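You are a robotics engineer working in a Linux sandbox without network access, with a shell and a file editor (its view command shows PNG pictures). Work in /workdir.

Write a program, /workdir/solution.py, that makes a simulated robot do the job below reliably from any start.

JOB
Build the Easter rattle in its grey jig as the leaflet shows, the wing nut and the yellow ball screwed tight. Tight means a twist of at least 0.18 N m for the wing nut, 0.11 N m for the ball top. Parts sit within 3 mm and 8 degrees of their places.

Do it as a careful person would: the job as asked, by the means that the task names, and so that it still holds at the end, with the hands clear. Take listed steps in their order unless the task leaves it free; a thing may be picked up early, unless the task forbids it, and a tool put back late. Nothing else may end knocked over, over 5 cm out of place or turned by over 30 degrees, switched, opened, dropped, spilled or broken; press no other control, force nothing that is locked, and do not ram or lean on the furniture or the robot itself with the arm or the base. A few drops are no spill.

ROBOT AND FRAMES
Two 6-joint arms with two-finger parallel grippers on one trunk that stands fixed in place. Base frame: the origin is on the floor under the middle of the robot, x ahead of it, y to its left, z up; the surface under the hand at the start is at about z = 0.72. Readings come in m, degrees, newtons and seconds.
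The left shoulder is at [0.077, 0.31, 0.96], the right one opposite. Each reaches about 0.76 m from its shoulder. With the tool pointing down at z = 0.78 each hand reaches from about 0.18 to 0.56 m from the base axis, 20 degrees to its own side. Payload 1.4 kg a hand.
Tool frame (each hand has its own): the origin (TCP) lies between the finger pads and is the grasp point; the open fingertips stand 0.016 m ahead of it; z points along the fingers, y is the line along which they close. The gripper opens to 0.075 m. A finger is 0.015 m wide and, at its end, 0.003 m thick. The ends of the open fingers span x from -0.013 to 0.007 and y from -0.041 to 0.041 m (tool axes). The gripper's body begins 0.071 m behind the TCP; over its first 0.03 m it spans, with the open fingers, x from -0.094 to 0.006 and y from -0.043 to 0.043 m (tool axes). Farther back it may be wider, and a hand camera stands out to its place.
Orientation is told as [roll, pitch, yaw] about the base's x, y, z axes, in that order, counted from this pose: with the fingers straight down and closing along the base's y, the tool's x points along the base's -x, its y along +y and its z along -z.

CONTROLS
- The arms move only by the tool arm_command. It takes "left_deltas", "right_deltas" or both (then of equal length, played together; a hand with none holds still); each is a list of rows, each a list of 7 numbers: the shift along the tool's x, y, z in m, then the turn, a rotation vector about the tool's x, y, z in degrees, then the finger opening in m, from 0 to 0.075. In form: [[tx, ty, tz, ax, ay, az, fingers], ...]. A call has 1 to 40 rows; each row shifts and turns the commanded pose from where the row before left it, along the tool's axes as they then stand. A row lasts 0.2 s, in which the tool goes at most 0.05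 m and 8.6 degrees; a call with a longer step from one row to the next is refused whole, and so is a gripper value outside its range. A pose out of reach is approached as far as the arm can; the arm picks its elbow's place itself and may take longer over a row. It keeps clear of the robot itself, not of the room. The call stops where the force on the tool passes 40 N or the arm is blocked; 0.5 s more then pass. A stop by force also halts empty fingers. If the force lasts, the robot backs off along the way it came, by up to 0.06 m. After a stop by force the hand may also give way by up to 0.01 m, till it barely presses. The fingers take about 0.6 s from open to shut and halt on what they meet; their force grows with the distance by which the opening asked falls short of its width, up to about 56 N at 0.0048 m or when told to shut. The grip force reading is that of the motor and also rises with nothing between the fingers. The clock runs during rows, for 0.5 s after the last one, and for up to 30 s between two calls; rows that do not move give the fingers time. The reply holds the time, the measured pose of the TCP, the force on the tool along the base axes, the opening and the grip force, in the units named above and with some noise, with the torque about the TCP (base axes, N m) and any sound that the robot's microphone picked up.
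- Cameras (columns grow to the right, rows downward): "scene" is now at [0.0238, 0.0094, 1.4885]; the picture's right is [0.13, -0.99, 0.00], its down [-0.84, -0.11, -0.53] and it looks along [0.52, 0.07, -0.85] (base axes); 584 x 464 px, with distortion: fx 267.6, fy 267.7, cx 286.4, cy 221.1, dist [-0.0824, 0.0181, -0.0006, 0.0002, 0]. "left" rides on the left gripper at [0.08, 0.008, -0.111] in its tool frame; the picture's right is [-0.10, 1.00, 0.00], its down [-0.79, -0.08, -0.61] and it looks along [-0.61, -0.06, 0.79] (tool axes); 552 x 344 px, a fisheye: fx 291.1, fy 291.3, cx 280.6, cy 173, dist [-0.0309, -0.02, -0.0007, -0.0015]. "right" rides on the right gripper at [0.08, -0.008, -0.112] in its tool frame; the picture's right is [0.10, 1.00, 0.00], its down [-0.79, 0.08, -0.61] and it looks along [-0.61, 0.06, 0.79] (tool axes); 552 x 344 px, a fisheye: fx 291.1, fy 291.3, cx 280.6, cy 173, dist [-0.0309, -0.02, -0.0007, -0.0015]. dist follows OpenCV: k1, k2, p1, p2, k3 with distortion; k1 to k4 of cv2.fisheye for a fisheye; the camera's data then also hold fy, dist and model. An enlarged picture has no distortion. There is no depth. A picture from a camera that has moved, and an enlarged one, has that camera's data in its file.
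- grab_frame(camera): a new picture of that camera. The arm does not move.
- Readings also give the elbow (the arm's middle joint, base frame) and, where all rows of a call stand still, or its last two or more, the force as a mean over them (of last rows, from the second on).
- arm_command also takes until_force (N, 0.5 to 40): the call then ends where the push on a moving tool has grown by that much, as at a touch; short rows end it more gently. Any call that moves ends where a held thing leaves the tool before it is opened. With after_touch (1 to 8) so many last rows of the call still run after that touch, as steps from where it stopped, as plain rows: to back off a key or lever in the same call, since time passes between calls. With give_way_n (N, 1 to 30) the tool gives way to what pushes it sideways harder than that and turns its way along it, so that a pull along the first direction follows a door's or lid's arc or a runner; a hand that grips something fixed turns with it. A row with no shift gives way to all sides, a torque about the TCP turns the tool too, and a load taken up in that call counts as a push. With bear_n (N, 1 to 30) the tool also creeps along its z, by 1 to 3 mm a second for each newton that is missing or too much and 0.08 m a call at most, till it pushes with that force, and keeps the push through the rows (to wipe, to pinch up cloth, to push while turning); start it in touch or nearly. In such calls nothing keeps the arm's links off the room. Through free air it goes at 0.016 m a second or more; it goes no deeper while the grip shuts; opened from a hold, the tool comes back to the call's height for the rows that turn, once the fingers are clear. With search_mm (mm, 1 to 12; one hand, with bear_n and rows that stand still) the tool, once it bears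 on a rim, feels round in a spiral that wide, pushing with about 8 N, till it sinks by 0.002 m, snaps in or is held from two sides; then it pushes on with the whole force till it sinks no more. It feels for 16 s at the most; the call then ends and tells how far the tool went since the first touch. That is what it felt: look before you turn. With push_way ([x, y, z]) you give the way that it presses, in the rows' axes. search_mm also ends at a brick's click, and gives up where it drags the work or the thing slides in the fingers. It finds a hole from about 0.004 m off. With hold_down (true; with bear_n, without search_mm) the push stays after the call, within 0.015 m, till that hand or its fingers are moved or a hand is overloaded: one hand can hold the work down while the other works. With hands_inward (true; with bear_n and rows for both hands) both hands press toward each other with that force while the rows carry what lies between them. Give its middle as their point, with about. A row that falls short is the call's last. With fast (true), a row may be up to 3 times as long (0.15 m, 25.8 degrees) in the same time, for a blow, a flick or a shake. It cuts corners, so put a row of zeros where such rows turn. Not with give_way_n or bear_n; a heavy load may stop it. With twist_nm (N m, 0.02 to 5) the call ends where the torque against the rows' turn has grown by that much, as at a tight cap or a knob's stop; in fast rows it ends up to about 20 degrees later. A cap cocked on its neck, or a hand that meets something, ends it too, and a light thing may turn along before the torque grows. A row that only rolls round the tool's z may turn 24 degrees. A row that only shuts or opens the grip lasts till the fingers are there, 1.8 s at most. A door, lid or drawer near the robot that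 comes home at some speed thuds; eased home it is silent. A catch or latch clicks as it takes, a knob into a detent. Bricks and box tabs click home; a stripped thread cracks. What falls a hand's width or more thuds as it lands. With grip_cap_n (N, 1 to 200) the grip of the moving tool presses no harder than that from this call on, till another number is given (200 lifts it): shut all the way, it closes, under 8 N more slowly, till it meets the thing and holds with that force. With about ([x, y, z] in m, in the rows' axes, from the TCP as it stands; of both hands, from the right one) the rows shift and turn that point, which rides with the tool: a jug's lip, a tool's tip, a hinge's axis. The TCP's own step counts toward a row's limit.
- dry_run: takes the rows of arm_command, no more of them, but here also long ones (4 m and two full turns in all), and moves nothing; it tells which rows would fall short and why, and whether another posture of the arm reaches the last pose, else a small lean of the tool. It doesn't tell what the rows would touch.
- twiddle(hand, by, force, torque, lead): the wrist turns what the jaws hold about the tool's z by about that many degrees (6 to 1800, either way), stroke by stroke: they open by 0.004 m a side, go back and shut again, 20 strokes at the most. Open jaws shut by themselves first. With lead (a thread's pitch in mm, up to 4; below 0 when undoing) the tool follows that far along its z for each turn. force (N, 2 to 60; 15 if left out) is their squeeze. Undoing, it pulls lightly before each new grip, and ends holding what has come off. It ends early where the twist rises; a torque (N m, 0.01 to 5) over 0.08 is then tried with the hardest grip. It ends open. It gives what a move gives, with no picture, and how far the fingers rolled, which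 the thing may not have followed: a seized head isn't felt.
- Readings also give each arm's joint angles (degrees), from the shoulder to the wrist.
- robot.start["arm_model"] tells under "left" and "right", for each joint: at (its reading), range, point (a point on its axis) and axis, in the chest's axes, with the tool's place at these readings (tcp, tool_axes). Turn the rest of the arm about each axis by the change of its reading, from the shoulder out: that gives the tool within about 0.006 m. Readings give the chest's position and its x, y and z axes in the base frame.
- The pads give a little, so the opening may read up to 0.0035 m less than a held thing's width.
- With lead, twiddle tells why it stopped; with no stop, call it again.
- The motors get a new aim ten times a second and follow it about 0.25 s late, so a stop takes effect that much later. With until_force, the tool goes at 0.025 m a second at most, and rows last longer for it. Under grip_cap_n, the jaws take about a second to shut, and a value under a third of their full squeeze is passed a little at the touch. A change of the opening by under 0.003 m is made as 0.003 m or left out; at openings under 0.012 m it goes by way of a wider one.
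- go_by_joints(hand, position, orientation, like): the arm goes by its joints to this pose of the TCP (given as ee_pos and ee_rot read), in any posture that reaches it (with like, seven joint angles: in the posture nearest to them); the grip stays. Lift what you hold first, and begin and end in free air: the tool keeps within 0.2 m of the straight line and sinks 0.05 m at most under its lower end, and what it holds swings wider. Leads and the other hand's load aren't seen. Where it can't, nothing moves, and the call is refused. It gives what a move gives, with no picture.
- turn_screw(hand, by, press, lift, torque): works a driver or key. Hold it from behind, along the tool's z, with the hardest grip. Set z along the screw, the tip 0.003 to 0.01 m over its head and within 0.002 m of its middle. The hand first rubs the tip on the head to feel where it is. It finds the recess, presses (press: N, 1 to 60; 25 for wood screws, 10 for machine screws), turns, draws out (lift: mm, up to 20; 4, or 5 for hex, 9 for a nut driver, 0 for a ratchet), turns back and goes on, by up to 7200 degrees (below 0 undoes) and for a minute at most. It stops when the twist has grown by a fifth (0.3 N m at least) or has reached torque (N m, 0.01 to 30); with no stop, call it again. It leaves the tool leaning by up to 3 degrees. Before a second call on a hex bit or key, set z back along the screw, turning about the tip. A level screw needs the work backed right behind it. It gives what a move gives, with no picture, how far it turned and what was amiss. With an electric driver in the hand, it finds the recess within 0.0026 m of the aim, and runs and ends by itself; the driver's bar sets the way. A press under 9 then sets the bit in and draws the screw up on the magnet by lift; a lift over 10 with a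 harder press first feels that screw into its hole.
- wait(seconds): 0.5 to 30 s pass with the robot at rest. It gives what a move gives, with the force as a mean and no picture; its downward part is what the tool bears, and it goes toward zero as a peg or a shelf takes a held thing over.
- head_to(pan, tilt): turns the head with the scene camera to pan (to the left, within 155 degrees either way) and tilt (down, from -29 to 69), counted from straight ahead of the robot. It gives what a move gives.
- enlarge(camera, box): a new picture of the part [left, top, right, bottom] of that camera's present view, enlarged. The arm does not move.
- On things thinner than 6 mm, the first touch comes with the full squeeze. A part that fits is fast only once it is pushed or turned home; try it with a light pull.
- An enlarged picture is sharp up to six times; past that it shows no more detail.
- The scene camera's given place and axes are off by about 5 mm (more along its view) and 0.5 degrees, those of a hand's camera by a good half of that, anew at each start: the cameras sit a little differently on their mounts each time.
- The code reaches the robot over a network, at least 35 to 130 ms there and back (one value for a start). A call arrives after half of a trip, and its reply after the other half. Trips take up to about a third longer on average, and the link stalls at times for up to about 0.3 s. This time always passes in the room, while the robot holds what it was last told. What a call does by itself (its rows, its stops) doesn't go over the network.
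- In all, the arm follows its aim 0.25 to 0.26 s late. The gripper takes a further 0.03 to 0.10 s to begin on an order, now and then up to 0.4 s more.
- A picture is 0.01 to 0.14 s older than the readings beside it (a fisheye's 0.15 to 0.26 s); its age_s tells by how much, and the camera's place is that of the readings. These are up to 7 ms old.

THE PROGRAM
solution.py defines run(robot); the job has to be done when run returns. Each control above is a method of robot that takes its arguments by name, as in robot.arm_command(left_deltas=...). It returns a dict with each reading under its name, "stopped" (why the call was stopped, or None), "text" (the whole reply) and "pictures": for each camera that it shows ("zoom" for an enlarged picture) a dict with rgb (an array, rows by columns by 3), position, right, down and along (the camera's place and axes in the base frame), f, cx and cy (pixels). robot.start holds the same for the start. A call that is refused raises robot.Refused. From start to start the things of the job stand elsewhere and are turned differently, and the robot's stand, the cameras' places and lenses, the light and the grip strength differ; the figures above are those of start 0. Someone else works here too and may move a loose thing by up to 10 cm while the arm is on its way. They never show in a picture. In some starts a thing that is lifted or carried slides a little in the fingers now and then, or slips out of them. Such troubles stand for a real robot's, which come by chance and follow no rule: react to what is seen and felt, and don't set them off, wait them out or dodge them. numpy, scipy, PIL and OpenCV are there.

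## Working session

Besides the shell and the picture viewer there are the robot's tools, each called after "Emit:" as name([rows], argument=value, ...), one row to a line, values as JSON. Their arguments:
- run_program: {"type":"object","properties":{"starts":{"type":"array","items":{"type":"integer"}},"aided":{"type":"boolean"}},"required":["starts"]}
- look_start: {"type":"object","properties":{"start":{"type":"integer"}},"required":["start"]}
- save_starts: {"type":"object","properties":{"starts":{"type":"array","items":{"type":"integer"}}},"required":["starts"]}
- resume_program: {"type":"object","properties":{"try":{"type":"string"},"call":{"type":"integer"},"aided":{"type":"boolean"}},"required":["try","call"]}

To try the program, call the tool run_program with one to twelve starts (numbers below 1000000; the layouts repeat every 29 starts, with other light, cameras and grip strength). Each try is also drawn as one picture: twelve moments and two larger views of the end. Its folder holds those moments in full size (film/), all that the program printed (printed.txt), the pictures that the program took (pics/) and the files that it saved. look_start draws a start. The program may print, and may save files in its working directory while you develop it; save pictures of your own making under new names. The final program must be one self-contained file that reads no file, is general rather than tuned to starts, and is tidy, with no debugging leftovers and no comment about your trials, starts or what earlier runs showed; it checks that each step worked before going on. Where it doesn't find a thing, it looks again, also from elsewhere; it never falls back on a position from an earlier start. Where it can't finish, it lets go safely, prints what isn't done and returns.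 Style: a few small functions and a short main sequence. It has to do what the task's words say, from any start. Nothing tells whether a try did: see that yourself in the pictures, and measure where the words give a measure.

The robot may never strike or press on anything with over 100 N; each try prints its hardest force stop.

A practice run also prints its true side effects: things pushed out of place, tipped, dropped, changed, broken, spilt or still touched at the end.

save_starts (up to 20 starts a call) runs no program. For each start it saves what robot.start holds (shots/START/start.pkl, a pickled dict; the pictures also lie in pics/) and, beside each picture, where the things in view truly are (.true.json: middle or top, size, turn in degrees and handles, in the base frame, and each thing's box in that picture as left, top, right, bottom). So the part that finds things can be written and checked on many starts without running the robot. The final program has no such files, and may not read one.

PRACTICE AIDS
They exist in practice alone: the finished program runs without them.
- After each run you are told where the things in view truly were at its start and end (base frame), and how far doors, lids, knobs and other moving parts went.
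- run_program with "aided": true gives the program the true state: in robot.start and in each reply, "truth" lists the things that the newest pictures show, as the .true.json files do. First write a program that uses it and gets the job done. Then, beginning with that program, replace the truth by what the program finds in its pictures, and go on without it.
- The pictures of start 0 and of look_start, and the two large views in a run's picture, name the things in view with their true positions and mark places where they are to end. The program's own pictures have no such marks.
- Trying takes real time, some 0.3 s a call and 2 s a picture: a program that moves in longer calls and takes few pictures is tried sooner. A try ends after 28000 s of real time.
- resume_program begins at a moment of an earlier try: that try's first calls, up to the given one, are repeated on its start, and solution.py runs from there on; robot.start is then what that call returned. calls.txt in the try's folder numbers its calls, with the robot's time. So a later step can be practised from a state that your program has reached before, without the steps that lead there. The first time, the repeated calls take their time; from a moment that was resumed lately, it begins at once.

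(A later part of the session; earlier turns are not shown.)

```bash
cd /workdir; sed -n 1,330p src/e_task.py
```

```text
# ---------------------------------------------------------------- the table

ORDER = ('handle', 'plain', 'cog', 'block', 'reed', 'painted', 'nut', 'ball')
SEATS = dict(  # what a part sits on, where (mm), from how high it is threaded on (mm), and its step of symmetry
    handle=('jig', (0, 0, 8.3), 38, 90), plain=('handle', (0, 0, 72), 54, 360), cog=('handle', (0, 0, 80.4), 45, 90),
    block=('plain', (0, 0, 8), 47, 360), reed=('block', (81.9, 0, 0), 26, 180), painted=('block', (0, 0, 25.5), 21, 360),
    nut=('plain', (166, 0, 41.5), 13, 15), ball=('handle', (0, 0, 114.4), 12, 15))
BESIDE = dict(handle=['jig'], plain=['jig', 'handle'], cog=['plain', 'handle'], block=['plain'], reed=['plain', 'block', 'cog'],
              painted=['plain', 'block', 'cog', 'handle'], nut=['block', 'painted', 'plain'], ball=['cog', 'painted', 'handle'])
ON_REST = dict(painted=14, plain=7)  # about how high the cheeks lie at first, in mm
UNEVEN = dict(plain=(3, 2), painted=(0.7, 0.2), nut=(0.5, 6))  # how far a part may be from lying flat: mm, degrees
IN_RACK = dict(handle=pose([-0.06, 0.02, 0.006]), reed=pose([0.035, 0.03, 0.021]))
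DETOUR = dict(handle=12, reed=9, nut=4)  # the cost from which on a part goes by way of the table; else 6
TIGHT = dict(nut=0.25, ball=0.19)  # N m: well over the 0.18 and 0.11 that count as tight
THREAD = dict(nut=0.006, ball=0.004)  # how far above its seat a part meets its thread
PITCH = 0.001
NUT_GRIPS = np.array([0, 68])  # degrees from the wings: across their tips, and across the hub with the wings at the fingers
MOST_STEPS, MOST_MISHAPS = 60, 8
MOST_LEAD = np.array([0.004, 0.004, 0, 0.025, 0.025, 0.025])  # of the aim over a part's place, in m and radians


def around(points, margin):
    """The corners of boxes round points."""
    return (np.reshape(points, (-1, 1, 3)) + margin * np.array(list(itertools.product((-1, 1), repeat=3)))).reshape(-1, 3)


def helix(radius, height):
    """Points that circle down from a height and end in the middle."""
    share = np.linspace(1, 0, 30)[:, None]
    return np.c_[np.tile(circle(radius, n=10), (3, 1)) * np.minimum(4 * share, 1), height * share]


def drifts(body, handled):
    """How far a body moves between two looks as a rule; and, for the part being handled, by a slip or a push."""
    if body.name in ('jig', 'fingers'):
        return [0]
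    roll = doubt(0, (0, 0, 14 * (body.name == 'nut')))
    if body.arm:
        pivot = adjoint(inv(body.local @ body.middle) @ pose(PAD))
        return [doubt(0.05, 0.2), pivot @ doubt((4, 0.5, 4), (2, 7, 2)) @ pivot.T + roll][:1 + handled]
    tilt = 0.2 * (body.name in ('handle', *TIGHT))
    return [level_doubt(body.T, (0.3, 0.3, 0), (tilt, tilt, 0.03 / body.shape.length)),
            level_doubt(body.T, (6, 6, 2), (2, 2, 6)) + roll][:1 + handled]


class Workshop:
    """The robot with what it knows of the table."""

    def __init__(self, robot):
        self.robot, self.belief = robot, Belief()
        self.arms = {side: Arm(robot, name, self.belief) for name, side in SIDES.items()}
        self.head = Body(None, camera_pose(robot.start['pictures']['scene']))
        self.head.lens = robot.start['pictures']['scene']
        self.belief.enrol(self.head, doubt((5, 5, 8), 0.5))
        self.pan = robot.start['head pan, tilt'][0]
        self.things, self.done, self.tried = {}, [], {name: [] for name in ORDER}

    def put(self, name, T, mm, degrees, arm=None, like=None):
        """Believe a thing to be at T, give or take so much along and about the room's axes."""
        body = self.things.setdefault(name, Body(SHAPES[name], T, name=name))
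        self.belief.place(body, T, level_doubt(T, mm, degrees), arm, self.things.get(like))
        return body

    def ground(self, *without, fitted=()):
        """The table without some things, and with the parts that are going to be fitted."""
        frame = self.things['jig'].T if 'jig' in self.things else pose([0.6, 0, TABLE], rz(self.pan - 90))
        bodies = [b for b in self.things.values() if b.name not in without and not b.arm]
        return Ground(frame, bodies + [Body(SHAPES[n], self.place_of(n)) for n in fitted])

    def park(self):
        for arm in self.arms.values():
            arm.park(self.pan, self.ground())

    def head_view(self, area, columns, rows):
        """The head camera's view of a rectangle on the table, from several enlarged pictures."""
        steps = np.array([(area[3] - area[2]) / columns, (area[1] - area[2]) / rows])
        tiles = [area[2] + (oblong(0, 1, 0, 1) + at) @ steps for at in np.ndindex(columns, rows)]
        return View([enlarged(self.robot, 'scene', self.head, around(tile, 0.015)) for tile in tiles], self.head)

    def search(self, view, name, area):
        """Look for a thing all over an area. Tells whether it was found."""
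        known, shape = list(self.things.values()), SHAPES[name]
        step, mask, fits = 6 if shape.size > 0.1 else 15, coloured(view, name, area, known), [(0, None, None)]
        z = TABLE + ON_REST.get(name, 0) / 1000
        for k, attitude in enumerate(ATTITUDES.get(name, [UPRIGHT])):
            for colour, body in candidates(view, name, rz(np.arange(0, 360, step)) @ attitude, z, mask)[:4 if k else 6]:
                S = doubt((10, 3, 6), (12, 4, 3)) if name == 'plain' else level_doubt(body.T, (3, 3, 2), (1, 1, step / 2))
                edges, d, _ = locate(view, body, S, known)
                fits.append((max(colour, 0) ** 0.5 * max(edges, 0) ** 2 * (0.65 if k else 1), body.moved(d).T, body.T[:3, :3]))
        score, T, level = max(fits, key=lambda fit: fit[0])
        trace('search', name, score / 10, level[2] if score else '')
        if score < 0.12:
            return False
        if name != 'plain':
            T = pose(apply(T, shape.middle), rot(rotvec(T[:3, :3] @ level.T) * [0, 0, 1]) @ level) @ pose(-shape.middle)
        return self.lay(view, name, T)

    def lay(self, view, name, T):
        """Slide a thing along the line of sight until it lies on the table or, a cheek, on the rest; then measure it."""
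        shape, R, pixel = SHAPES[name], T[:3, :3], view.pixels(apply(T, SHAPES[name].middle))
        height = apply(resting(shape, R, np.zeros(2)), shape.middle)[2]
        poses = np.array([resting(shape, R, view.on_level(pixel, height + h), TABLE + h) for h in np.arange(0, 0.024, 0.001)])
        k = ON_REST.get(name, 0)
        if k and 'rest' in self.things:
            beds = [self.things[n] for n in ('rest', 'painted') if n in self.things and n != name]
            k = np.argmax(Ground(self.things['jig'].T, beds, surroundings=False).room(poses, shape.cloud(0.002), 0) > -0.0015)
        height, tilt = UNEVEN.get(name, (0, 0))
        return self.try_poses(view, name, poses[k:k + 1], (6, 6, height), (tilt, tilt, 2))

    def try_poses(self, view, name, poses, mm, degrees, like=None):
        """Look for a thing near some poses. Tells whether it was found."""
        known = [body for body in self.things.values() if body.name != name]
        match = lambda T: locate(view, Body(SHAPES[name], T), level_doubt(T, mm, degrees) + doubt(0.3, 0.3), known)[0]
        body = self.put(name, max(poses, key=match) if len(poses) > 1 else poses[0], mm, degrees, like=like)
        return self.belief.measure(view, body, known) or not self.things.pop(name)

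    def search_rack(self, view):
        """The handle and the reed stand in the rack, whichever way round that lies."""
        names = [n for n in IN_RACK if n not in self.things]
        S, known = doubt((1.5, 1.5, 1), 1), list(self.things.values())
        ways = [self.things['rack'].T @ pose(R=R) for R in rz([0, 180])]
        rack = max(ways, key=lambda T: sum(locate(view, Body(SHAPES[n], T @ IN_RACK[n]), S, known)[0] for n in names))
        for name in names:
            self.try_poses(view, name, [rack @ IN_RACK[name]], (1.5, 1.5, 0.3), 1.2, 'rack')

    def search_rest(self, view):
        """The painted cheek lies on one half of the rest, and the cheeks hide most of it."""
        cheek = self.things['painted'].centre
        ways = [resting(SHAPES['rest'], rz(yaw(cheek)), apply(cheek, [0, y, 0])) for y in (-0.045, 0.045)]
        self.try_poses(view, 'rest', ways, (2, 2, 0), (0, 0, 1), 'painted')

    def survey(self):
        """Find the jig and everything that lies loose, with the arms out of the way."""
        self.park()
        if 'jig' not in self.things:
            area = apply(pose([0.55, 0, TABLE], rz(self.pan - 90)), np.c_[oblong(-0.35, 0.35, -0.2, 0.2), np.zeros(4)])
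            if not self.search(self.head_view(area, 2, 1), 'jig', area):
                raise Trouble('the jig was not found')
        area = apply(self.things['jig'].T, WORK_AREA)
        view = self.head_view(area, 4, 2)
        self.check_jig(view)
        self.check_table(view)
        new = [name for name in ON_REST if name not in self.things]
        for name in ('painted', 'block', 'ball', 'rack', 'plain', 'rest', 'cog', 'handle', 'reed', 'nut'):
            if name not in self.things:
                self.search(view, name, area)
            if name == 'rack' and name in self.things:
                self.search_rack(view)
            if name == 'plain' and 'painted' in self.things and 'rest' not in self.things:
                self.search_rest(view)
        for name in filter(self.things.get, new):
            self.lay(view, name, self.things[name].T)
        return view

    def viewpoint(self, patches, weights):
        """Choose (arm, tool pose, which patches show) for a hand camera to see most of the table's weighted patches."""
        count, ground, options = 3000, self.ground(), []
        targets = patches[RANDOM.choice(len(patches), count, p=weights / weights.sum())]
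        R = rz(RANDOM.uniform(0, 360, count)) @ rx(RANDOM.uniform(130, 180, count)) @ rz(RANDOM.uniform(0, 360, count))
        cameras = pose(targets + R @ [0, 0.06, -0.29], R)
        for side, arm in self.arms.items():
            tools = cameras @ inv(arm.camera.local)
            for k in np.flatnonzero((strain(side, tools) < 5) & (ground.room(tools, arm.riders(), 2) > 0.03))[:100]:
                x, y, z = apply(inv(cameras[k]), patches).T
                shows = (abs(x) < 0.55 * z) & (y > -0.55 * z) & (y < 0.05 * z) & (z < 0.42)
                shows[shows] = ~hidden(cameras[k, :3, 3], patches[shows], self.things.values())
                options.append((weights @ shows, arm, tools[k], shows))
        return max(options, key=lambda option: option[0])[1:] if options else None

    def scout(self, name, near=None):
        """Look for a part with the hands' cameras: near a place, or else first where the head does not see."""
        jig = self.things['jig'].T
        patches = apply(jig, np.mgrid[-0.4:0.5:0.02, -0.22:0.16:0.02, :1].reshape(3, -1).T)
        patches = patches[~hidden(jig[:3, 3] + [0, 0, 10], patches, self.things.values())]
        if near is None:
            weights = 1 + 20. * hidden(self.head.T[:3, 3], patches, self.things.values())
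        else:
            weights = np.exp(-norm(patches - near, axis=1) / 0.03)
        for _ in range(8 if near is None else 1):
            choice = name not in self.things and self.viewpoint(patches, weights)
            if not choice:
                break
            arm, tool, shows = choice
            self.arms[-arm.side].park(self.pan, self.ground())
            arm.opening = 0.075
            arm.travel(tool, self.ground())
            view = self.look_round(arm)
            if shows.any():
                self.search(view, name, around(patches[shows], 0.015))
            weights[shows] *= 0.01

    def check_jig(self, view):
        """See how far the rattle is built, and whether the part in work sits on it."""
        self.belief.measure(view, self.things['jig'], self.things.values())
        seen = [self.belief.measure(view, self.on_seat(name), self.things.values()) for name in self.done]
        while seen and seen.pop() is False:
            del self.things[self.done.pop()]
        for name in filter(self.tried.get, ORDER[len(self.done):][:1]):
            if name not in self.things or self.offset(name)[1] < 0.02:
                rise = THREAD.get(name, 0) / 2
                self.try_poses(view, name, up(rise) @ self.seats(name)[:12], (1, 1, 700 * rise), (0, 0, 3), 'jig')

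    def check_table(self, view):
        """Forget the loose things that do not show where they should."""
        for name, body in list(self.things.items()):
            others = [b for b in self.things.values() if b is not body]
            if name not in ('jig', *self.done) and len(outline(view, body, others)[0]) > 0.5 * len(outline(view, body, [])[0]):
                if not self.belief.measure(view, body, others, [level_doubt(body.T, (2, 2, 0), (0, 0, 1))]):
                    trace('lost', name)
                    del self.things[name]

    def measure(self, view, names, bodies, handled):
        """Measure things in a picture. Tells for each whether it shows; None if it is hidden."""
        named = {body.name: body for body in bodies}
        return {n: self.belief.measure(view, named[n], bodies, drifts(named[n], n == handled)) for n in dict.fromkeys(names)}

    def look(self, arm, name, beside=(), with_head=False):
        """Measure a part and things beside it with the hand's camera, and with the head's too if asked.

        Tells whether the part may be where it is believed to be.
        """
        part, bodies = self.things[name], [*self.things.values(), arm.jaws]
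        view, edge_on = arm.view(around(apply(part.T, part.shape.corners), 0.015)), part.arm and name == 'reed'
        seen = [self.measure(view, [name, *beside] if part.arm else [*beside, name], bodies, None if edge_on else name)[name]]
        if with_head or edge_on:
            view = View([enlarged(self.robot, 'scene', self.head, around(part.centre[:3, 3], 0.09))], self.head)
            handled = name if edge_on or not seen[0] else None
            seen.append(self.measure(view, ['jig', *beside, name], bodies + arm.blinds, handled)[name])
        return any(seen) or False not in seen

    def look_round(self, arm, handled=None):
        """A wide look, to learn the arm's errors from what shows best."""
        view = arm.view(apply(arm.camera.T, around([0, 0, 0.2], 0.08)))
        bodies, jig, built = [*self.things.values(), arm.jaws], self.things['jig'], [self.things[n] for n in self.done]
        showing = {b: len(outline(view, b, [o for o in bodies if o is not b])[0]) for b in bodies}
        showing[jig] += sum(showing.pop(b) for b in built)
        for body in sorted(showing, key=lambda b: (not b.arm, -showing[b])):
            if body is jig and showing[jig] > 100 and not self.belief.measure(view, jig, bodies, fixed=built):
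                arm.distrust(20)
                self.belief.measure(view, jig, bodies, fixed=built)
            elif body is not jig and showing[body] > 40:
                self.belief.measure(view, body, bodies, drifts(body, body.name == handled))
        return view

    def place_of(self, name):
        """Where the jig or a part of the rattle is, or is going to be."""
        return self.things[name].T if name in ('jig', *self.done) else self.seats(name)[0]

    def seats(self, name):
        """All poses at which a part is in its place."""
        base, offset, _, step = SEATS[name]
        T = self.place_of(base) @ pose(np.array(offset) / 1000)
        if name in ('plain', 'painted'):
            T[:2, 3] = apply(self.place_of('handle'), [0, 0, 0.09])[:2]
        return pose(T[:3, 3], rz(yaw(self.things['jig'].T if name == 'plain' else T) + np.arange(0, 360, step)))

    def nearest_seat(self, name, T):
        return min(self.seats(name), key=lambda seat: norm(seat[:3, :3] - T[:3, :3]))

    def offset(self, name):
        """How far a part is above and beside its seat at worst, and the shift and turn that take it there."""
        T, corners = self.things[name].T, SHAPES[name].corners
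        seat = self.nearest_seat(name, T)
        if name in TIGHT:
            seat[:3, :3], corners = rz(yaw(T)), corners[corners[:, 2] < 0.001]
        off = apply(seat, corners) - apply(T, corners)
        return -off[:, 2].min(), norm(off[:, :2], axis=1).max(), np.r_[off.mean(0), rotvec(seat[:3, :3] @ T[:3, :3].T)]

    def in_place(self, name):
        above, aside, _ = self.offset(name)
        return above < THREAD.get(name, 0.001) + 0.0035 and aside < 0.0055

    def on_seat(self, name):
        """Believe a part to lie level at the height of its seat."""
        T, shape = self.things[name].T, SHAPES[name]
        seat = self.nearest_seat(name, T)
        if self.offset(name)[1] < 0.0035:
            seat = resting(shape, rz(yaw(T)), apply(T, shape.middle), seat[2, 3])
        return self.put(name, seat, (0.8, 0.8, 0.1), (0.1, 0.1, 0.07 / shape.length), like='jig')

    # ------------------------------------------------------------ moving parts

    def fetching(self, name, ground):
        """For each arm, the cost of each grasp for lifting a part from where it lies; those tried before cost more."""
        T, (tools, _, costs) = self.things[name].T, grasps(name)
        costs = costs + sum(np.exp(-4 * norm(tools - tools[k], axis=(1, 2)) ** 2) for k in self.tried[name][1:])
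        return {side: costs + grasp_costs(side, name, [T, up(0.04) @ T], ground) for side in self.arms}

    def hemmed_in(self):
        """Later parts that the growing rattle would put out of reach."""
        for k, name in enumerate(ORDER):
            if k > len(self.done) and name in self.things:
                now, then = (min(map(np.min, self.fetching(name, ground).values()))
                             for ground in (self.ground(name), self.ground(*ORDER[:k + 1], fitted=ORDER[:k])))
                if then > now + 2 and then > 4:
                    yield name

    def plan(self, name, fetch=None):
        """Choose (arm, grasp, pose to take the part to, whether that is its seat), or nothing."""
        earlier, own = ORDER[:ORDER.index(name)], grasps(name)[2]
        direct = fetch is None and len(earlier) == len(self.done)
        fetch = fetch or self.fetching(name, self.ground(name))
        seats, entry = self.seats(name), up(SEATS[name][2] / 1000 + 0.006)
        ground, sure = self.ground(name, *earlier, fitted=earlier), np.flatnonzero(own < MAKESHIFT)
        at_seat = {s: np.array([grasp_costs(s, name, [G, entry @ G], ground, sure) for G in seats]) for s in self.arms}
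        cost, side = min(((fetch[s] + at_seat[s]).min() if direct else np.inf, s) for s in fetch)
        if cost > DETOUR.get(name, 6):
            deliver = {s: own + at_seat[s].min(0) for s in self.arms}
            other, first, k, spot = best_stopover(name, self.things['jig'].T, self.ground(name, fitted=earlier), fetch, deliver)
            if other < cost:
                return self.arms[first], k, spot, False
        if np.isfinite(cost):
            seat, k = np.unravel_index((fetch[side] + at_seat[side]).argmin(), at_seat[side].shape)
            return self.arms[side], k, seats[seat], True

    def opening(self, name, tool, width):
        """How wide the jaws can open round a part of that width (mm)."""
        extra = 12 if self.ground(name).admits(tool[None], np.array([width]), 12)[0] else 7
        return min(width + extra, 75) / 1000

    def pick(self, arm, name, k):
        """Take a part by a grasp. Tells whether it did; it does not where a near look speaks against the grasp."""
        part, grasp, width = self.things[name], grasps(name)[0][k], grasps(name)[1][k]
        self.arms[-arm.side].park(self.pan, self.ground())
        arm.opening = min(width / 1000 + 0.024, 0.075)
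        arm.travel(arm.above(up(0.04) @ part.T @ grasp, np.array([[0, 0, -0.08]])), self.ground())
        self.look_round(arm, name)
        for height in (0.035, 0.015, 0.001):
```

```bash
cd /workdir; sed -n 330,600p src/e_task.py
```

```text
        for height in (0.035, 0.015, 0.001):
            tool = part.T @ grasp
            if min(self.ground(name).room(up(0.002) @ tool, *hand_points(width + 6)), slack(arm.side, tool)) < 0:
                return False
            arm.opening = self.opening(name, up(0.002) @ tool, width)
            arm.go(up(height) @ tool, max(height / 2, 0.005))
            if height > 0.01 and not self.look(arm, name, ['fingers']):
                return self.seek(name)
        if (name == 'nut' or name == 'reed') and part.T[2, 2] < 0.9:  # so flat that the fingertips must touch the table
            arm.follow([up(TABLE - 0.002 - apply(tool, fingers(width).corners)[:, 2].min()) @ tool])
        else:
            arm.settle(tool)
        opening, makeshift = arm.opening, grasps(name)[2][k] >= MAKESHIFT
        arm.set_jaws(0)
        if arm.width < 0.001 or abs(arm.width * 1000 - width) > 5 and not makeshift:
            arm.relax()
            arm.set_jaws(opening)
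            return self.seek(name)
        arm.source, arm.grasp, arm.held = part.T, k, self.put(name, part.T, 1.2, 1.5, arm, name)
        arm.go(up(0.035) @ arm.tool, 0.006)
        if not makeshift:
            self.watch(arm)
        return True

    def seek(self, name):
        """Look for a part that is not where it was."""
        self.scout(name, self.things.pop(name).centre[:3, 3])

    def watch(self, arm, beside=()):
        if arm.width < 0.001 or not self.look(arm, arm.held.name, beside, bool(beside)):
            raise Trouble(f'the {arm.held.name} does not show in the hand')

    def balance(self, arm):
        """Press the reed on the table and grip it anew, till nothing pushes it sideways and it stands on its edge."""
        arm.follow([up(-0.004) @ arm.tool])
        for opening in (0.007, 0, 0.007, 0):
            arm.set_jaws(opening)

    def release(self, arm):
        part, arm.held = arm.held, None
        self.put(part.name, part.T, 1.2, 1.5, like=part.name)
        arm.set_jaws(self.opening(part.name, up(0.002) @ arm.tool, round(arm.width * 1000) + 1))
        arm.go(up(0.03) @ arm.tool, 0.008)

    def set_down(self, arm, spot):
        """Set the held part down on the table."""
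        part = arm.held
        goal = lambda height: up(height) @ spot @ inv(part.local)
        arm.travel(goal(0.025), self.ground())
        self.look_round(arm)
        arm.go(goal(0.01))
        seen = self.look(arm, part.name, with_head=True)
        arm.go(goal(0.001), 0.004)
        arm.settle(goal(0), 0.002)
        if part.name == 'reed':
            self.balance(arm)
        else:
            arm.relax()
        self.release(arm)
        R, tilt = (rz(yaw(part.T)), 0) if spot[2, 2] > 0.5 else (spot[:3, :3], 3)
        self.put(part.name, resting(part.shape, R, part.centre[:3, 3]), (2.5, 2.5, 0), (tilt, tilt, 3), like='jig')
        if not seen:
            self.seek(part.name)

    def thread_on(self, arm, seat):
        """Lower the held part to its seat, looking and correcting on the way; where it catches, wiggle it."""
        part, name = arm.held, arm.held.name
        entry, floor = SEATS[name][2] / 1000, THREAD.get(name, 0)
        seat = seat @ grasps(name)[0][arm.grasp] @ part.local
        goal = lambda height: up(height) @ self.nearest_seat(name, seat) @ inv(part.local)
        arm.travel(arm.above(goal(entry), arm.riders()), self.ground())
        self.look_round(arm)
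        arm.go(goal(entry + 0.012))
        self.watch(arm, BESIDE[name])
        height, lead, waited = entry + 0.006, np.zeros(6), 0
        arm.go(goal(height), 0.005)
        for _ in range(60):
            self.watch(arm, BESIDE[name])
            _, aside, error = self.offset(name)
            above, path = -error[2], np.zeros((1, 3))
            caught = above > height + 0.0055
            trace('thread', name, above, aside, height, waited, -error, lead, TRUTH(name))
            if self.in_place(name) and (caught or above < floor + 0.001):
                return
            if aside > 0.025:
                break
            error[3:] -= error[3:].clip(-0.001 / part.shape.size, 0.001 / part.shape.size)
            lead[:2] *= 0.7 if height < entry else 1
            lead = (lead + 0.6 * error).clip(-MOST_LEAD, MOST_LEAD)
            if caught and waited >= 5:
                height, lead, waited = min(above + 0.008, entry + 0.006), 0 * lead, 0
            elif caught:
                height, waited = max(height - 0.001, above - 0.01), waited + 1
                path = helix(0.002 + 0.0007 * waited, above - height + 0.001)
            elif aside < 0.001 or waited >= 3 or height < entry:
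                height, waited = min(height - 0.002, above - 0.004), 0
            else:
                waited += 1
            middle = pose(part.centre[:3, 3])
            arm.follow(pose(path) @ middle @ untwist(lead) @ inv(middle) @ goal(height))
        raise Trouble(f'the {name} does not go into its place')

    def move(self, name, arm, k, goal, is_seat):
        """Take a part to its seat or to a stopover."""
        self.tried[name].append(k)
        if not self.pick(arm, name, k):
            return
        SAVE(self, 'picked', side=arm.side, goal=goal, is_seat=is_seat)
        if is_seat:
            self.thread_on(arm, goal)
            arm.relax()
            self.release(arm)
            self.inspect(arm, name)
        else:
            self.set_down(arm, goal)

    # ------------------------------------------------------------ screwing

    def plan_strokes(self, name):
        """Choose (arm, grasp, the part's yaw where a stroke starts) for screwing by quarter turns."""
        tools, widths, costs = grasps(name)
        among = np.flatnonzero((widths > 20) & (costs < 1) & (tools[:, 2, 2] < -0.5) & (tools[:, 2] @ np.r_[PAD, 1] < 0.0115))
        ground, options = self.ground(name), []
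        for side, seat in itertools.product(self.arms, self.seats(name)):
            cost = grasp_costs(side, name, [seat, up(0.03) @ seat, *seat @ pose(R=rz([30, -30, -60, -100]))], ground, among)
            options.append((cost.min(), self.arms[side], tools[cost.argmin()], yaw(seat)))
        cost, *best = min(options, key=lambda option: option[0])
        if not np.isfinite(cost):
            raise Trouble(f'no grasp turns the {name}')
        return best

    def inspect(self, arm, name):
        """Measure a part that is on the jig. Gives its height above its seat."""
        if not self.look(arm, name, BESIDE[name], True):
            raise Trouble(f'the {name} does not show in its place')
        trace('inspect', name, *self.offset(name), TRUTH(name))
        return -self.offset(name)[2][2]

    def on_stud(self, name, height, angle, degrees=8):
        T = pose(self.seats(name)[0][:3, 3] + [0, 0, np.clip(height, 0, THREAD[name] + 0.0005)], rz(angle))
        self.put(name, T, (0.5, 0.5, 0.6), (1, 1, degrees), like=SEATS[name][0])

    def stroke(self, arm, name, turn, bit, torques):
        """Turn the gripped part clockwise, bit by bit, by about so many degrees.

        Gives how far it went and whether it is tight. The median of the torques felt so far is the joints' friction.
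        """
        axis, grip = pose(self.things[name].T[:3, 3]), arm.tool
        at = lambda angle: up(-0.0035) @ axis @ pose(R=rz(-angle)) @ inv(axis) @ grip
        angle, width, felt, slipping = 0, arm.width, 0.1 * (bit < 10), False
        while felt < TIGHT[name] and not slipping and angle < turn + (8 if felt > 0.06 else -1):
            step = np.interp(felt, [0.05, 0.07, TIGHT[name]], [min(bit, abs(turn - angle) + 1), 2.5, 0.9])
            arm.follow([at(a) for a in np.linspace(angle, angle + step, int(step / 8) + 2)[1:]])
            torques.append(arm.torque)
            slipping = felt > 0.12 and arm.width < width - 0.001
            angle, felt = angle + step, arm.torque - np.median(torques)
            if felt > TIGHT[name] - 0.03:
                felt = np.mean([arm.send([]) or arm.torque for _ in range(4)]) - np.median(torques)
            trace('  piece', round(angle), round(-yaw(arm.tool @ inv(grip))), felt / 10, TRUTH(name)) if felt > 0.06 else 0
        return -yaw(arm.tool @ inv(grip)), felt >= TIGHT[name] and not slipping

    def screw(self, name):
        """Turn a part that sits on its stud, stroke by stroke, until it is tight."""
        part = self.things[name]
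        arm, grasp, start = self.plan_strokes(name)
        tool = lambda angle: pose(part.T[:3, 3], rz(angle)) @ up(-0.0025) @ grasp
        self.arms[-arm.side].park(self.pan, self.ground())
        self.on_stud(name, -self.offset(name)[2][2], yaw(part.T))
        arm.opening, torques, left = 0.05, [0.04] * 3, THREAD[name]
        arm.travel(arm.above(tool(start), arm.riders()), self.ground())
        self.look_round(arm)
        arm.go(up(0.02) @ tool(start))
        self.on_stud(name, self.inspect(arm, name), yaw(part.T))
        arm.go(tool(start))
        for _ in range(60):
            height = self.inspect(arm, name)
            angle = start + 30 - min((start + 30 - yaw(part.T) - NUT_GRIPS) % 180) if name == 'nut' else start
            SAVE(self, 'stroke', side=arm.side)
            arm.go(tool(angle))
            arm.settle(tool(angle), 0.002)
            arm.set_jaws(0)
            bit = 6 if min(left, height) < 0.002 else 30
            turned, tight = self.stroke(arm, name, angle - start + 90, bit, torques) if arm.width > 0.009 else (0, 0)
            left = min(left, height) - turned / 360 * PITCH
            self.on_stud(name, height - turned / 360 * PITCH, yaw(part.T) - turned, 8 if turned else 40)
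            arm.set_jaws(0.05)
            if tight:
                return arm.go(up(0.03) @ arm.tool, 0.008)
            arm.follow([tool(a) for a in np.linspace(angle - turned, start, 13)])
        raise Trouble(f'the {name} does not get tight')

    # ------------------------------------------------------------ the job

    def step(self):
        """Do the next thing that brings the rattle on."""
        name = ORDER[len(self.done)]
        if name not in self.things:
            self.survey()
            for missing in ORDER:
                self.scout(missing)
        if name not in self.things:
            raise Trouble(f'the {name} was not found')
        if self.in_place(name):
            if name in TIGHT:
                self.screw(name)
            self.on_seat(name)
            return self.done.append(name)
        for name in [*self.hemmed_in(), name]:
            plan = self.plan(name)
            if plan:
                return self.move(name, *plan)
        raise Trouble(f'no grasp reaches the {name}')

    def recover(self):
        """Empty the hands and look at the table anew."""
        for side, arm in self.arms.items():
            if arm.held and arm.width > 0.001:
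                only = np.where(np.arange(len(grasps(arm.held.name)[0])) == arm.grasp, 0, np.inf)
                plan = self.plan(arm.held.name, {side: only})
                self.set_down(arm, plan[2] if plan else arm.source)
            elif arm.held:
                del self.things[arm.held.name]
                arm.held = None
            elif arm.opening == 0:
                arm.set_jaws(arm.width + 0.012)
        self.survey()

    def let_go(self):
        """Open the hands and take them clear of the work."""
        for arm in self.arms.values():
            with contextlib.suppress(Trouble, self.robot.Refused):
                arm.set_jaws(max(arm.opening, arm.width + 0.012 * (arm.opening == 0)))
                arm.park(self.pan, self.ground())


def run(robot):
    shop, mishaps, troubled = Workshop(robot), 0, False
    for _ in range(MOST_STEPS):
        try:
            if troubled or len(shop.done) == len(ORDER):
                troubled = False
                shop.recover()
            if len(shop.done) == len(ORDER) or mishaps >= MOST_MISHAPS:
                break
            shop.step()
            SAVE(shop, 'step')
        except (Trouble, robot.Refused) as trouble:
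            print('Trouble:', trouble)
            trace('== TROUBLE', trouble)
            troubled, mishaps = True, mishaps + 1
    shop.let_go()
    print('Not done: ' + ', '.join(ORDER[len(shop.done):]) if len(shop.done) < len(ORDER) else 'The rattle is built.')


def SAVE(*a, **k):
    pass


def trace(*a):
    pass


def TRUTH(name):
    pass


def NOTE(*a):
    pass
```

```bash
cd /workdir/dev; cat wrap.py; cat build.py; cat t10.py; cat t16.py; cat t24.py; cat t27.py; cat ck.py
```

```text
"""dev wrapper: logging, overlays, checkpoints"""
import pickle,time,os,sys,traceback
import numpy as np,cv2
import rattle as r, dbg
from rattle import *
np.set_printoptions(precision=1,suppress=True,linewidth=220)
LOG=None
class Counted:
    def __init__(s,robot,n=0): s._r=robot; s.n=n; s.start=robot.start; s.Refused=robot.Refused; s.truth={}; s.t=0
    def __getattr__(s,k):
        f=getattr(s._r,k)
        def g(**a):
            s.n+=1; x=f(**a); s.t=x.get('time_s',s.t)
            for t in (x.get('truth') or []): s.truth[t['name']]=t
            s.last=x; return x
        return g
RB=None
def log(*a):
    global LOG
    if LOG is None: LOG=open('log.txt','a',buffering=1)
    print(f'[{RB.n} {RB.t:.0f}s]',*a,file=LOG)
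def md(d): return np.r_[d[:3]*1000,np.degrees(d[3:])]
def trace(tag,*a): log(tag,*[md(x) if isinstance(x,np.ndarray) and x.shape==(6,) else round(x*1000,1) if isinstance(x,float) else x for x in a])
def trace2(tag,*a):
    trace(tag,*a)
    if 'TROUBLE' in tag: save(W,'trouble')
r.trace=trace2
TN=dict(nut='wing nut',ball='ball top',handle='rattle handle',plain='plain cheek',cog='cog wheel',block='slotted end block',reed='wooden reed',painted='painted cheek')
def TRUTH(n):
    t=RB.truth.get(TN[n]); return f"true {t['centre']} {t['yaw']} {t['tilt']}" if t else ''
r.TRUTH=TRUTH
SC=[];DATA=[]
import atexit
def dump(): pickle.dump(DATA,open('data.pkl','wb'))
def NOTE(body,fits,best,seen):
    s,d,_=fits[best]
    if s: SC.append(f"{body.name}{'' if seen else '!'}{'*' if best else ''} {s:.2f}{f'({fits[0][0]:.2f})' if best else ''} {norm(d[:3])*1000:.1f}/{np.degrees(norm(d[3:])):.1f}")
r.NOTE=NOTE
_view=Arm.view
def view(self,points):
    v=_view(self,points); r._view=v
    os.makedirs('lk',exist_ok=True)
    with open(f'lk/{RB.n}.pkl','wb') as f: P(f).dump((W,self.side,cv2.imencode('.jpg',v.rgb,[1,96])[1].tobytes(),v.f,v.c))
    return v
Arm.view=view
_look=Workshop.measure
def look(self,v,names,bodies,handled):
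    if not v.camera.arm: keep(0,v)
    SC.clear(); x=_look(self,v,names,bodies,handled)
    os.makedirs('ov',exist_ok=True)
    cv2.imwrite(f'ov/{RB.n:04d}.jpg',dbg.draw(v,[b for b in bodies if b.name]),[1,90])
    log('  look' if v.camera.arm else '  lookH',f'f{v.f:.0f}','; '.join(SC)); return x
def keep(side,v):
    os.makedirs('lk',exist_ok=True)
    with open(f'lk/{RB.n}.pkl','wb') as f: P(f).dump((W,side,cv2.imencode('.jpg',v.rgb,[1,96])[1].tobytes(),v.f,v.c))
_hv=Workshop.head_view
def head_view(self,*a):
    v=_hv(self,*a); keep(0,v); return v
Workshop.head_view=head_view
Workshop.measure=look
_send=Arm.send
def send(self,aims,*a,**k):
    try: _send(self,aims,*a,**k)
    finally: logsend(self,aims)
def logsend(self,aims,k={}):
    n=self.name; R=self.reply; x=R['stopped'] or ' '.join(l[-110:] for l in R['text'].split('\n') if ': ' not in l[:28] and 'joints allow' not in l)
    lead=np.r_[(self.aim-self.read)[:3,3]*1000,np.degrees(rotvec(self.aim[:3,:3]@self.read[:3,:3].T))]
    log('  ',n[0],len(aims),'at',self.tool[:3,3]*1000,'lead',lead,'F',np.array(R[n+'_ft_force']),'M',np.array(R[n+'_wrist_torque'])*100,f"w{self.width*1000:.1f} g{R[n+'_grip_force']:.0f}",x or '',{k:v for k,v in k.items() if k!='rest'} or '',R.get('sound') or '')
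    DATA.append((RB.n,self.side,self.aim,self.read,R[n+'_ft_force'],R[n+'_wrist_torque'],bool(self.held)))
Arm.send=send
for nm in ('scout','plan','pick','set_down','thread_on','screw','recover'):
    def mk(nm,f):
        def g(self,*a,**k):
            log('==',nm,*[x if isinstance(x,(str,int,np.integer)) else getattr(x,'name','') for x in a]); return f(self,*a,**k)
        return g
    if hasattr(Workshop,nm): setattr(Workshop,nm,mk(nm,getattr(Workshop,nm)))
_lr=Workshop.look_round
def look_round(self,arm,*a):
    SC.clear(); x=_lr(self,arm,*a); v=r._view; os.makedirs('ov',exist_ok=True)
    cv2.imwrite(f'ov/{RB.n:04d}.jpg',dbg.draw(v,[*self.things.values(),arm.jaws]),[1,90])
    log('  round','; '.join(SC)); return x
Workshop.look_round=look_round
class P(pickle.Pickler):
    def persistent_id(s,o):
        if o is RB: return 'robot'
        if isinstance(o,np.ndarray) and o.dtype==np.uint8 and o.ndim==3: return o.shape
        if isinstance(o,Shape):
            for k,v in SHAPES.items():
                if v is o: return k
class U(pickle.Unpickler):
    def persistent_load(s,k): return RB if k=='robot' else np.zeros(k,np.uint8) if isinstance(k,tuple) else SHAPES[k]
def save(w,tag='',**extra):
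    os.makedirs('ck',exist_ok=True)
    with open(f'ck/{RB.n}.pkl','wb') as f: P(f).dump((w,extra))
    log('CHECKPOINT',RB.n,tag)
def begin(robot,ck=None):
    global RB,W
    RB=Counted(robot,ck[1] if ck else 0)
    W,x=U(open(f'/workdir/runs/{ck[0]}/ck/{ck[1]}.pkl','rb')).load() if ck else (Workshop(RB),{})
    return W,x
r.SAVE=save

_sv=Workshop.survey
def survey(self):
    log('== survey'); SC.clear(); v=_sv(self); os.makedirs('ov',exist_ok=True)
    cv2.imwrite(f'ov/{RB.n:04d}.jpg',dbg.draw(v,list(self.things.values())),[1,90])
    log('  look head','; '.join(SC),'missing',set(SHAPES)-set(self.things)); return v
Workshop.survey=survey
def main(robot,ck=None,most=8,steps=60,hook=None):
    w,x=begin(robot,ck); t0=time.time(); cls=r.Workshop
    def first(robot): r.Workshop=cls; return w
    r.MOST_MISHAPS,r.MOST_STEPS=most,steps
    try:
        if hook: hook(w,x)
        r.Workshop=first; r.run(RB)
    except Exception: log(traceback.format_exc()); print(traceback.format_exc()[-300:])
    print(f'real {time.time()-t0:.0f}s cpu {time.process_time():.0f}s'); dump()
import glob
open('/workdir/dev/rattle.py','w').write(''.join(open(f).read() for f in sorted(glob.glob('/workdir/src/[a-z]_*.py'))))
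import time,pickle,sys
from rattle import *
import rattle as r, data
from t9 import Fake
np.set_printoptions(precision=2,suppress=True,linewidth=200)
F=pickle.load(open('/tmp/found2.pkl','rb'))
def world(n):
    rb=Fake(n); w=Workshop(rb)
    for k,T in F[n].items(): w.put(k,T,1,1)
    tr=data.truth(n)
    if 'nut' not in w.things: w.put('nut',data.true_pose('nut',tr['nut']),1,1)
    b=w.things['plain']; b.local[:3,3]+=np.array(tr['plain']['centre'])-b.centre[:3,3]
    return w
def desc(side,T):
    return f"lean {np.degrees(np.arccos(-T[2,2])):.0f} xz {T[2,0]:.1f} sl {slack(side,T):.0f}"
def play(w,verbose=True):
    hops=0
    for _ in range(20):
        if len(w.done)==8: return hops
        t0=time.time(); nxt=ORDER[len(w.done)]
        for name in [*w.hemmed_in(),nxt]:
            p=w.plan(name)
            if p: break
        if not p: print('  ',name,'TROUBLE'); w.put(name,w.seats(name)[0],1,1); w.done.append(name); hops+=100; continue
        arm,k,T,seat=p
        G=grasps(name)[0][k]; P=w.things[name].T
        worst=min(slack(arm.side,P@G),slack(arm.side,T@G))
        if verbose and (not seat or worst<6 or verbose>1 or name in ('reed','nut')): print(f'   {name:8s}{arm.name:6s}',(apply(G,PAD)*1000).round(0),grasps(name)[1][k],'| pick',desc(arm.side,P@G),'| put',desc(arm.side,T@G),'SEAT' if seat else (inv(w.things['jig'].T)@T)[:2,3],'' if name==nxt else 'EARLY',f'{time.time()-t0:.1f}s')
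        w.put(name,T,1,1)
        if seat: w.done.append(name)
        else: hops+=1
    print('   LOOP',nxt); return 1000
if __name__=='__main__':
  for n in (map(int,sys.argv[1:]) if len(sys.argv)>1 else data.LAY):
    w=world(n); print('layout',n,w.things['jig'].T[:2,3]); play(w)
"""random layouts for the planner"""
from t10 import *
def rand_world(seed):
    g=np.random.default_rng(seed); n=g.choice([1,2,3,4,5,6,7,8,9,10,12,13]); w=world(n); J0=w.things['jig'].T.copy()
    J=pose([g.choice([.515,.515,.515,.565]),g.uniform(.07,.22),TABLE],rz(-90)) if n!=13 else J0
    for k in ('cog','block','nut','ball'): del w.things[k]
    for k,b in list(w.things.items()): w.put(k,J@inv(J0)@b.T,1,1)
    pts=lambda b: apply(b.T,thin(b.shape.cloud(.002),.004))[:,:2]
    for k in ('cog','block','nut','ball'):
        while True:
            T=resting(SHAPES[k],rz(g.uniform(0,360))@(FACING if k=='nut' else np.eye(3)),apply(J,[g.uniform(-.19,.35),g.uniform(-.19,.12),0]))
            c=pts(Body(SHAPES[k],T))
            if norm(c[:,None]-np.concatenate([pts(b) for b in w.things.values()])[None],axis=2).min()>0.016: break
        w.put(k,T,1,1)
    return w
if __name__=='__main__':
    import t11
    print({k:(len(grasps(k)[0]),np.unique(grasps(k)[1])) for k in ORDER})
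    H=[]
    for seed in range(int(sys.argv[1]),int(sys.argv[2])):
        w=rand_world(seed); P={k:((inv(w.things['jig'].T)@b.centre)[:2,3]*1000).round() for k,b in w.things.items()}
        h=play(w,False); H.append(h)
        if h>=100: print('seed',seed,w.things['jig'].T[:2,3],{k:P[k] for k in ('plain','cog','block','nut','ball')})
    print(H)
from ck import *
from t10 import desc
import time
t0=time.time(); print({k:len(grasps(k)[0]) for k in ORDER},time.time()-t0)
for run in ('030_start6','030_start13','030_start9','030_start0'):
    n=cks(run)[0]; w,x=load(run,n)
    if 'nut' not in w.things:
        w2,_=load(run,558); w.put('nut',w.things['jig'].T@inv(w2.things['jig'].T)@w2.things['nut'].T,1,1)
    print(run,n,w.things['nut'].centre[:3,3]*1000,round(yaw(w.things['nut'].T)),'jig',w.things['jig'].T[:3,3]*1000)
    for g in (w.ground('nut'),w.ground(*ORDER[:7],fitted=ORDER[:6])):
        t0=time.time(); f=w.fetching('nut',g)
        for s,c in f.items():
            G=grasps('nut')[0][c.argmin()]
            if np.isfinite(c.min()): print('   ',s,round(c.min(),1),np.isfinite(c).sum(),(G[:3,1]*100).round(),desc(s,w.things['nut'].T@G),round(time.time()-t0,1))
        print('   --')
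from ck import *
from t10 import desc
def brute(w,name,N=200000,show=12):
    b=w.things[name]; g=w.ground(name); P=apply(b.T,b.shape.corners)
    R=Rotation.random(N,random_state=1).as_matrix(); R=R[R[:,2,2]<-0.4]
    y=R[:,:,1]; e=P@y.T; Wd=np.int32(np.ptp(e,axis=0)*1000).clip(0,66); c=b.centre[:3,3]
    mid=c+y*((e.max(0)+e.min(0))/2-y@c)[:,None]; T=pose(mid-R@PAD,R)
    for wd in np.unique(Wd):
        k=Wd==wd; T[k,2,3]+=TABLE+0.0015-(T[k,2,:3]@fingers(wd+6).corners.T+T[k,2,3:]).min(1)
    for s in (1,-1):
        st=np.maximum(strain(s,T),strain(s,up(.04)@T)); k=np.flatnonzero(np.isfinite(st)); n=len(k); k=k[g.admits(T[k],Wd[k],6)]
        print(s,n,len(k))
        for i in k[np.argsort(st[k]+10*abs(T[k,2,1]))][:show]:
            print('   ',round(st[i],1),Wd[i],desc(s,T[i]),'slant',round(np.degrees(np.arcsin(T[i,2,1]))),'y',(b.T[:3,:3].T@T[i,:3,1]*100).round(),np.degrees(joints(s,T[i])).round())
if __name__=='__main__':
    w,x=load('030_start6',29); brute(w,'nut')
import wrap,glob,sys,pickle
from wrap import *
class R0: start=None; Refused=Exception
def load(run,n):
    wrap.RB=Counted(R0()); wrap.LOG=open('/dev/null','w')
    return U(open(glob.glob(f'/workdir/runs/{run}*')[0]+f'/ck/{n}.pkl','rb')).load()
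def cks(run): return sorted(int(f.split('/')[-1][:-4]) for f in glob.glob(f'/workdir/runs/{run}*/ck/*.pkl'))
if __name__=='__main__':
  for run in sys.argv[1:]:
    for n in cks(run):
        w,x=load(run,n)
        for a in w.arms.values():
            if abs(a.read[1,3])<0.45: print(n,a.name[0],'tool-read',np.r_[(a.tool-a.read)[:3,3]*1000,np.degrees(rotvec(a.tool[:3,:3]@a.read[:3,:3].T))],'off',np.degrees(a.errors[:6]),'give',np.degrees(a.errors[7:11]),'base',a.errors[12:15]*1000,round(np.degrees(a.errors[15]),1),'cam',md(twist(inv(a.mount)@a.camera.local)),'jig',w.things['jig'].T[:3,3]*1000)
def lk(run,n):
    """state before look n, the arm, and the view"""
    wrap.RB=Counted(R0()); wrap.LOG=open('/dev/null','w')
    w,side,jpg,f,c=U(open(glob.glob(f'/workdir/runs/{run}*')[0]+f'/lk/{n}.pkl','rb')).load()
    a=w.arms[side]; return w,a,View([dict(rgb=cv2.imdecode(np.frombuffer(jpg,np.uint8),1),f=f,cx=c[0],cy=c[1])],a.camera)
```

```bash
cd /workdir/dev; python build.py; export PYTHONPATH=.:$PYTHONPATH; time python t24.py; time python t27.py; cat t26.py; cat t9.py; ls /tmp/found2.pkl; df -h /workdir | tail -1
```

```text
{'handle': 952, 'plain': 3686, 'cog': 2880, 'block': 1728, 'reed': 1223, 'painted': 3036, 'nut': 9360, 'ball': 6912} 3.764268398284912
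030_start6 29 [626.54   3.05 727.39] -78 jig [510.13 124.19 720.  ]
   --
   --
030_start13 29 [ 524.95 -355.21  727.5 ] 103 jig [ 592.35 -213.82  720.  ]
    -1 5.1 6 [26. -0. 97.] lean 5 xz 0.0 sl 35 0.1
   --
    -1 5.1 1 [26. -0. 97.] lean 5 xz 0.0 sl 35 0.0
   --
030_start9 29 [633.33  47.01 727.53] -128 jig [513.35  78.64 720.  ]
    1 1.3 19 [-100.   -0.    0.] lean 42 xz -0.7 sl 33 0.1
    -1 9.2 1 [-50.  -0.  87.] lean 46 xz -0.7 sl 9 0.1
   --
    1 1.3 8 [-100.   -0.    0.] lean 42 xz -0.7 sl 33 0.0
   --
030_start0 30 [570.21 179.94 727.5 ] -140 jig [512.14 125.46 720.  ]
    1 4.4 39 [-100.   -9.    0.] lean 19 xz -0.3 sl 18 0.1
   --
    1 4.4 11 [-100.   -9.    0.] lean 19 xz -0.3 sl 18 0.0
   --
1 7200 740
    1.1 31 lean 41 xz -0.7 sl 23 slant 0 y [-84.  -5. -54.] [29. 74. 50. 16. 95.  6.]
    1.4 32 lean 38 xz -0.6 sl 13 slant -1 y [-88.  -6. -46.] [29. 78. 40. 24. 97. 11.]
    1.3 32 lean 42 xz -0.7 sl 24 slant -2 y [-90.  -7. -43.] [29. 73. 51. 15. 99. 12.]
    1.4 32 lean 42 xz -0.7 sl 26 slant -3 y [-88. -10. -47.] [29. 72. 53. 13. 95. 11.]
    1.6 33 lean 43 xz -0.7 sl 27 slant -3 y [-93.  -8. -37.] [ 30.  72.  54.  12. 101.  16.]
    2.0 32 lean 45 xz -0.7 sl 30 slant 0 y [-92.  -3. -39.] [ 31.  71.  57.   8. 104.  13.]
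    1.7 32 lean 40 xz -0.6 sl 13 slant 3 y [-91.   1. -41.] [ 31.  78.  40.  24. 104.  13.]
    1.2 33 lean 38 xz -0.6 sl 15 slant -6 y [-95. -13. -28.] [ 29.  77.  42.  24. 100.  22.]
    0.9 33 lean 38 xz -0.6 sl 16 slant -8 y [-95. -16. -28.] [28. 76. 43. 23. 98. 23.]
    1.0 33 lean 40 xz -0.6 sl 23 slant -8 y [-92. -18. -36.] [28. 73. 50. 17. 95. 18.]
    0.9 31 lean 40 xz -0.6 sl 21 slant -9 y [-83. -20. -52.] [26. 74. 48. 18. 86.  9.]
    1.7 29 lean 37 xz -0.6 sl 12 slant 5 y [-75.   2. -66.] [29. 78. 39. 26. 93. -3.]
-1 6997 242
    1.4 31 lean 42 xz -0.7 sl 18 slant 1 y [-82.   6.  57.] [ 25.  76.  45.  19.  75. -16.]
    1.8 28 lean 44 xz -0.7 sl 20 slant -1 y [-70.   4.  72.] [ 24.  76.  47.  18.  68. -26.]
    2.0 28 lean 43 xz -0.7 sl 14 slant 0 y [-70.   5.  71.] [ 24.  78.  41.  23.  69. -26.]
    1.9 30 lean 41 xz -0.7 sl 14 slant 2 y [-78.   8.  62.] [ 25.  78.  41.  23.  73. -19.]
    2.0 30 lean 41 xz -0.7 sl 12 slant 2 y [-79.   8.  61.] [ 25.  78.  39.  24.  73. -18.]
    2.0 30 lean 46 xz -0.7 sl 22 slant 2 y [-75.   9.  66.] [ 24.  75.  49.  15.  68. -21.]
    1.7 33 lean 44 xz -0.7 sl 17 slant 5 y [-94.   5. -33.] [ 32.  76.  44.  21. 113.  33.]
    2.3 28 lean 42 xz -0.7 sl 12 slant -1 y [-68.   4.  73.] [ 24.  79.  39.  26.  69. -28.]
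    1.8 27 lean 41 xz -0.7 sl 14 slant -5 y [-63.  -2.  78.] [ 25.  77.  41.  24.  70. -33.]
    1.2 31 lean 38 xz -0.6 sl 14 slant -9 y [-81. -10.  58.] [ 29.  77.  41.  24.  86. -19.]
    2.8 27 lean 49 xz -0.8 sl 21 slant 0 y [-59.   7.  80.] [ 22.  76.  48.  16.  58. -32.]
    1.8 27 lean 41 xz -0.6 sl 14 slant -6 y [-62.  -4.  78.] [ 25.  78.  41.  25.  71. -34.]
from ck import *
from t10 import desc
def why(w,name):
    T=w.things[name].T; G,Wd,C=grasps(name); g=w.ground(name); bare=Ground(w.things['jig'].T,[],False)
    for s in (1,-1):
        k=np.flatnonzero(((T@G)[:,2,2]<-.17)); k=k[np.isfinite(strain(s,T@G[k]))]; n1=len(k); k=k[np.isfinite(strain(s,up(.04)@T@G[k]))]; n2=len(k)
        k=k[bare.admits(T@G[k],Wd[k],6)] if len(k) else k
        print(s,'reach',n1,n2,'table',len(k))
        R=[]
        for i in k:
            P,c=hand_points(Wd[i]+6); a,b,z=g.cells(g.back@T@G[i],P); m=z-g.maps[c,a,b]; R.append((m.min(),i,P[m.argmin()],(a[m.argmin()]-600,b[m.argmin()]-500)))
        for m,i,p,ab in sorted(R,key=lambda r:-r[0])[:10]: print('   ',round(m*1000,1),round(C[i],1),desc(s,T@G[i]),'yz',round((T@G[i])[2,1],2),np.degrees(joints(s,T@G[i])).round(),p*1000,*ab)
if __name__=='__main__':
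    w,x=load('030_start6',29); why(w,'nut'); print((inv(w.things['jig'].T)@w.things['nut'].centre)[:3,3]*1000)
import time,pickle,sys
from rattle import *
import rattle as r, data, dbg
from mont import mont
np.set_printoptions(precision=3,suppress=True,linewidth=200)
class Fake:
    def __init__(s,n): s.start=pickle.load(open(f'/workdir/shots/{n}/start.pkl','rb')); s.S=data.shots(n)
def world(n):
    rb=Fake(n); w=Workshop(rb); w.park=lambda:None; w.head_view=lambda *a:View(rb.S[1:4],w.head); w.head.local=camera_pose(rb.S[1])
    w.scores={}
    def tr(tag,name,*a):
        if tag=='search': w.scores[name]=(round(a[0]*10,2),*([np.round(a[1],1)] if name in ('nut','ball','cog','block','handle','reed') and a[0] and abs(a[1][2 if name!='nut' else 1])<0.99 else []))
    r.trace=tr; v=w.survey(); return w,v
if __name__=='__main__':
  ims=[];out={}
  for n in data.LAY:
    t0=time.time(); w,v=world(n); tr=data.truth(n); print(n,f'{time.time()-t0:.1f}s',' '.join(k+':'+' '.join(map(str,x)) for k,x in w.scores.items()))
    ks=[k for k in tr if k in w.things]; E=np.array([w.things[k].centre[:3,3]-tr[k]['centre'] for k in ks])*1000; E-=np.median(E,0)*[1,1,0]
    print('   ',' '.join(f"{k}{e.round().astype(int)}y{(np.degrees(np.arctan2(*w.things[k].T[1::-1,0]))-tr[k]['yaw']+180)%360-180:.0f}" for k,e in zip(ks,E) if k=='plain' or abs(e).max()>2.5),'tilt',round(np.degrees(np.arccos(w.things['plain'].T[2,2]))) if 'plain' in w.things else None,tr['plain']['tilt'],'missing',set(SHAPES)-set(w.things))
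    ims.append(dbg.draw(v,list(w.things.values()))); out[n]={k:b.T for k,b in w.things.items()}
  pickle.dump(out,open('/tmp/found2.pkl','wb')); mont(ims,'/tmp/a.png',2,0.55)
/tmp/found2.pkl
/dev/vda        252G  6.3G   75G   8% /
real	0m5.944s
user	0m7.196s
sys	0m0.238s

real	0m2.197s
user	0m3.058s
sys	0m0.156s
```

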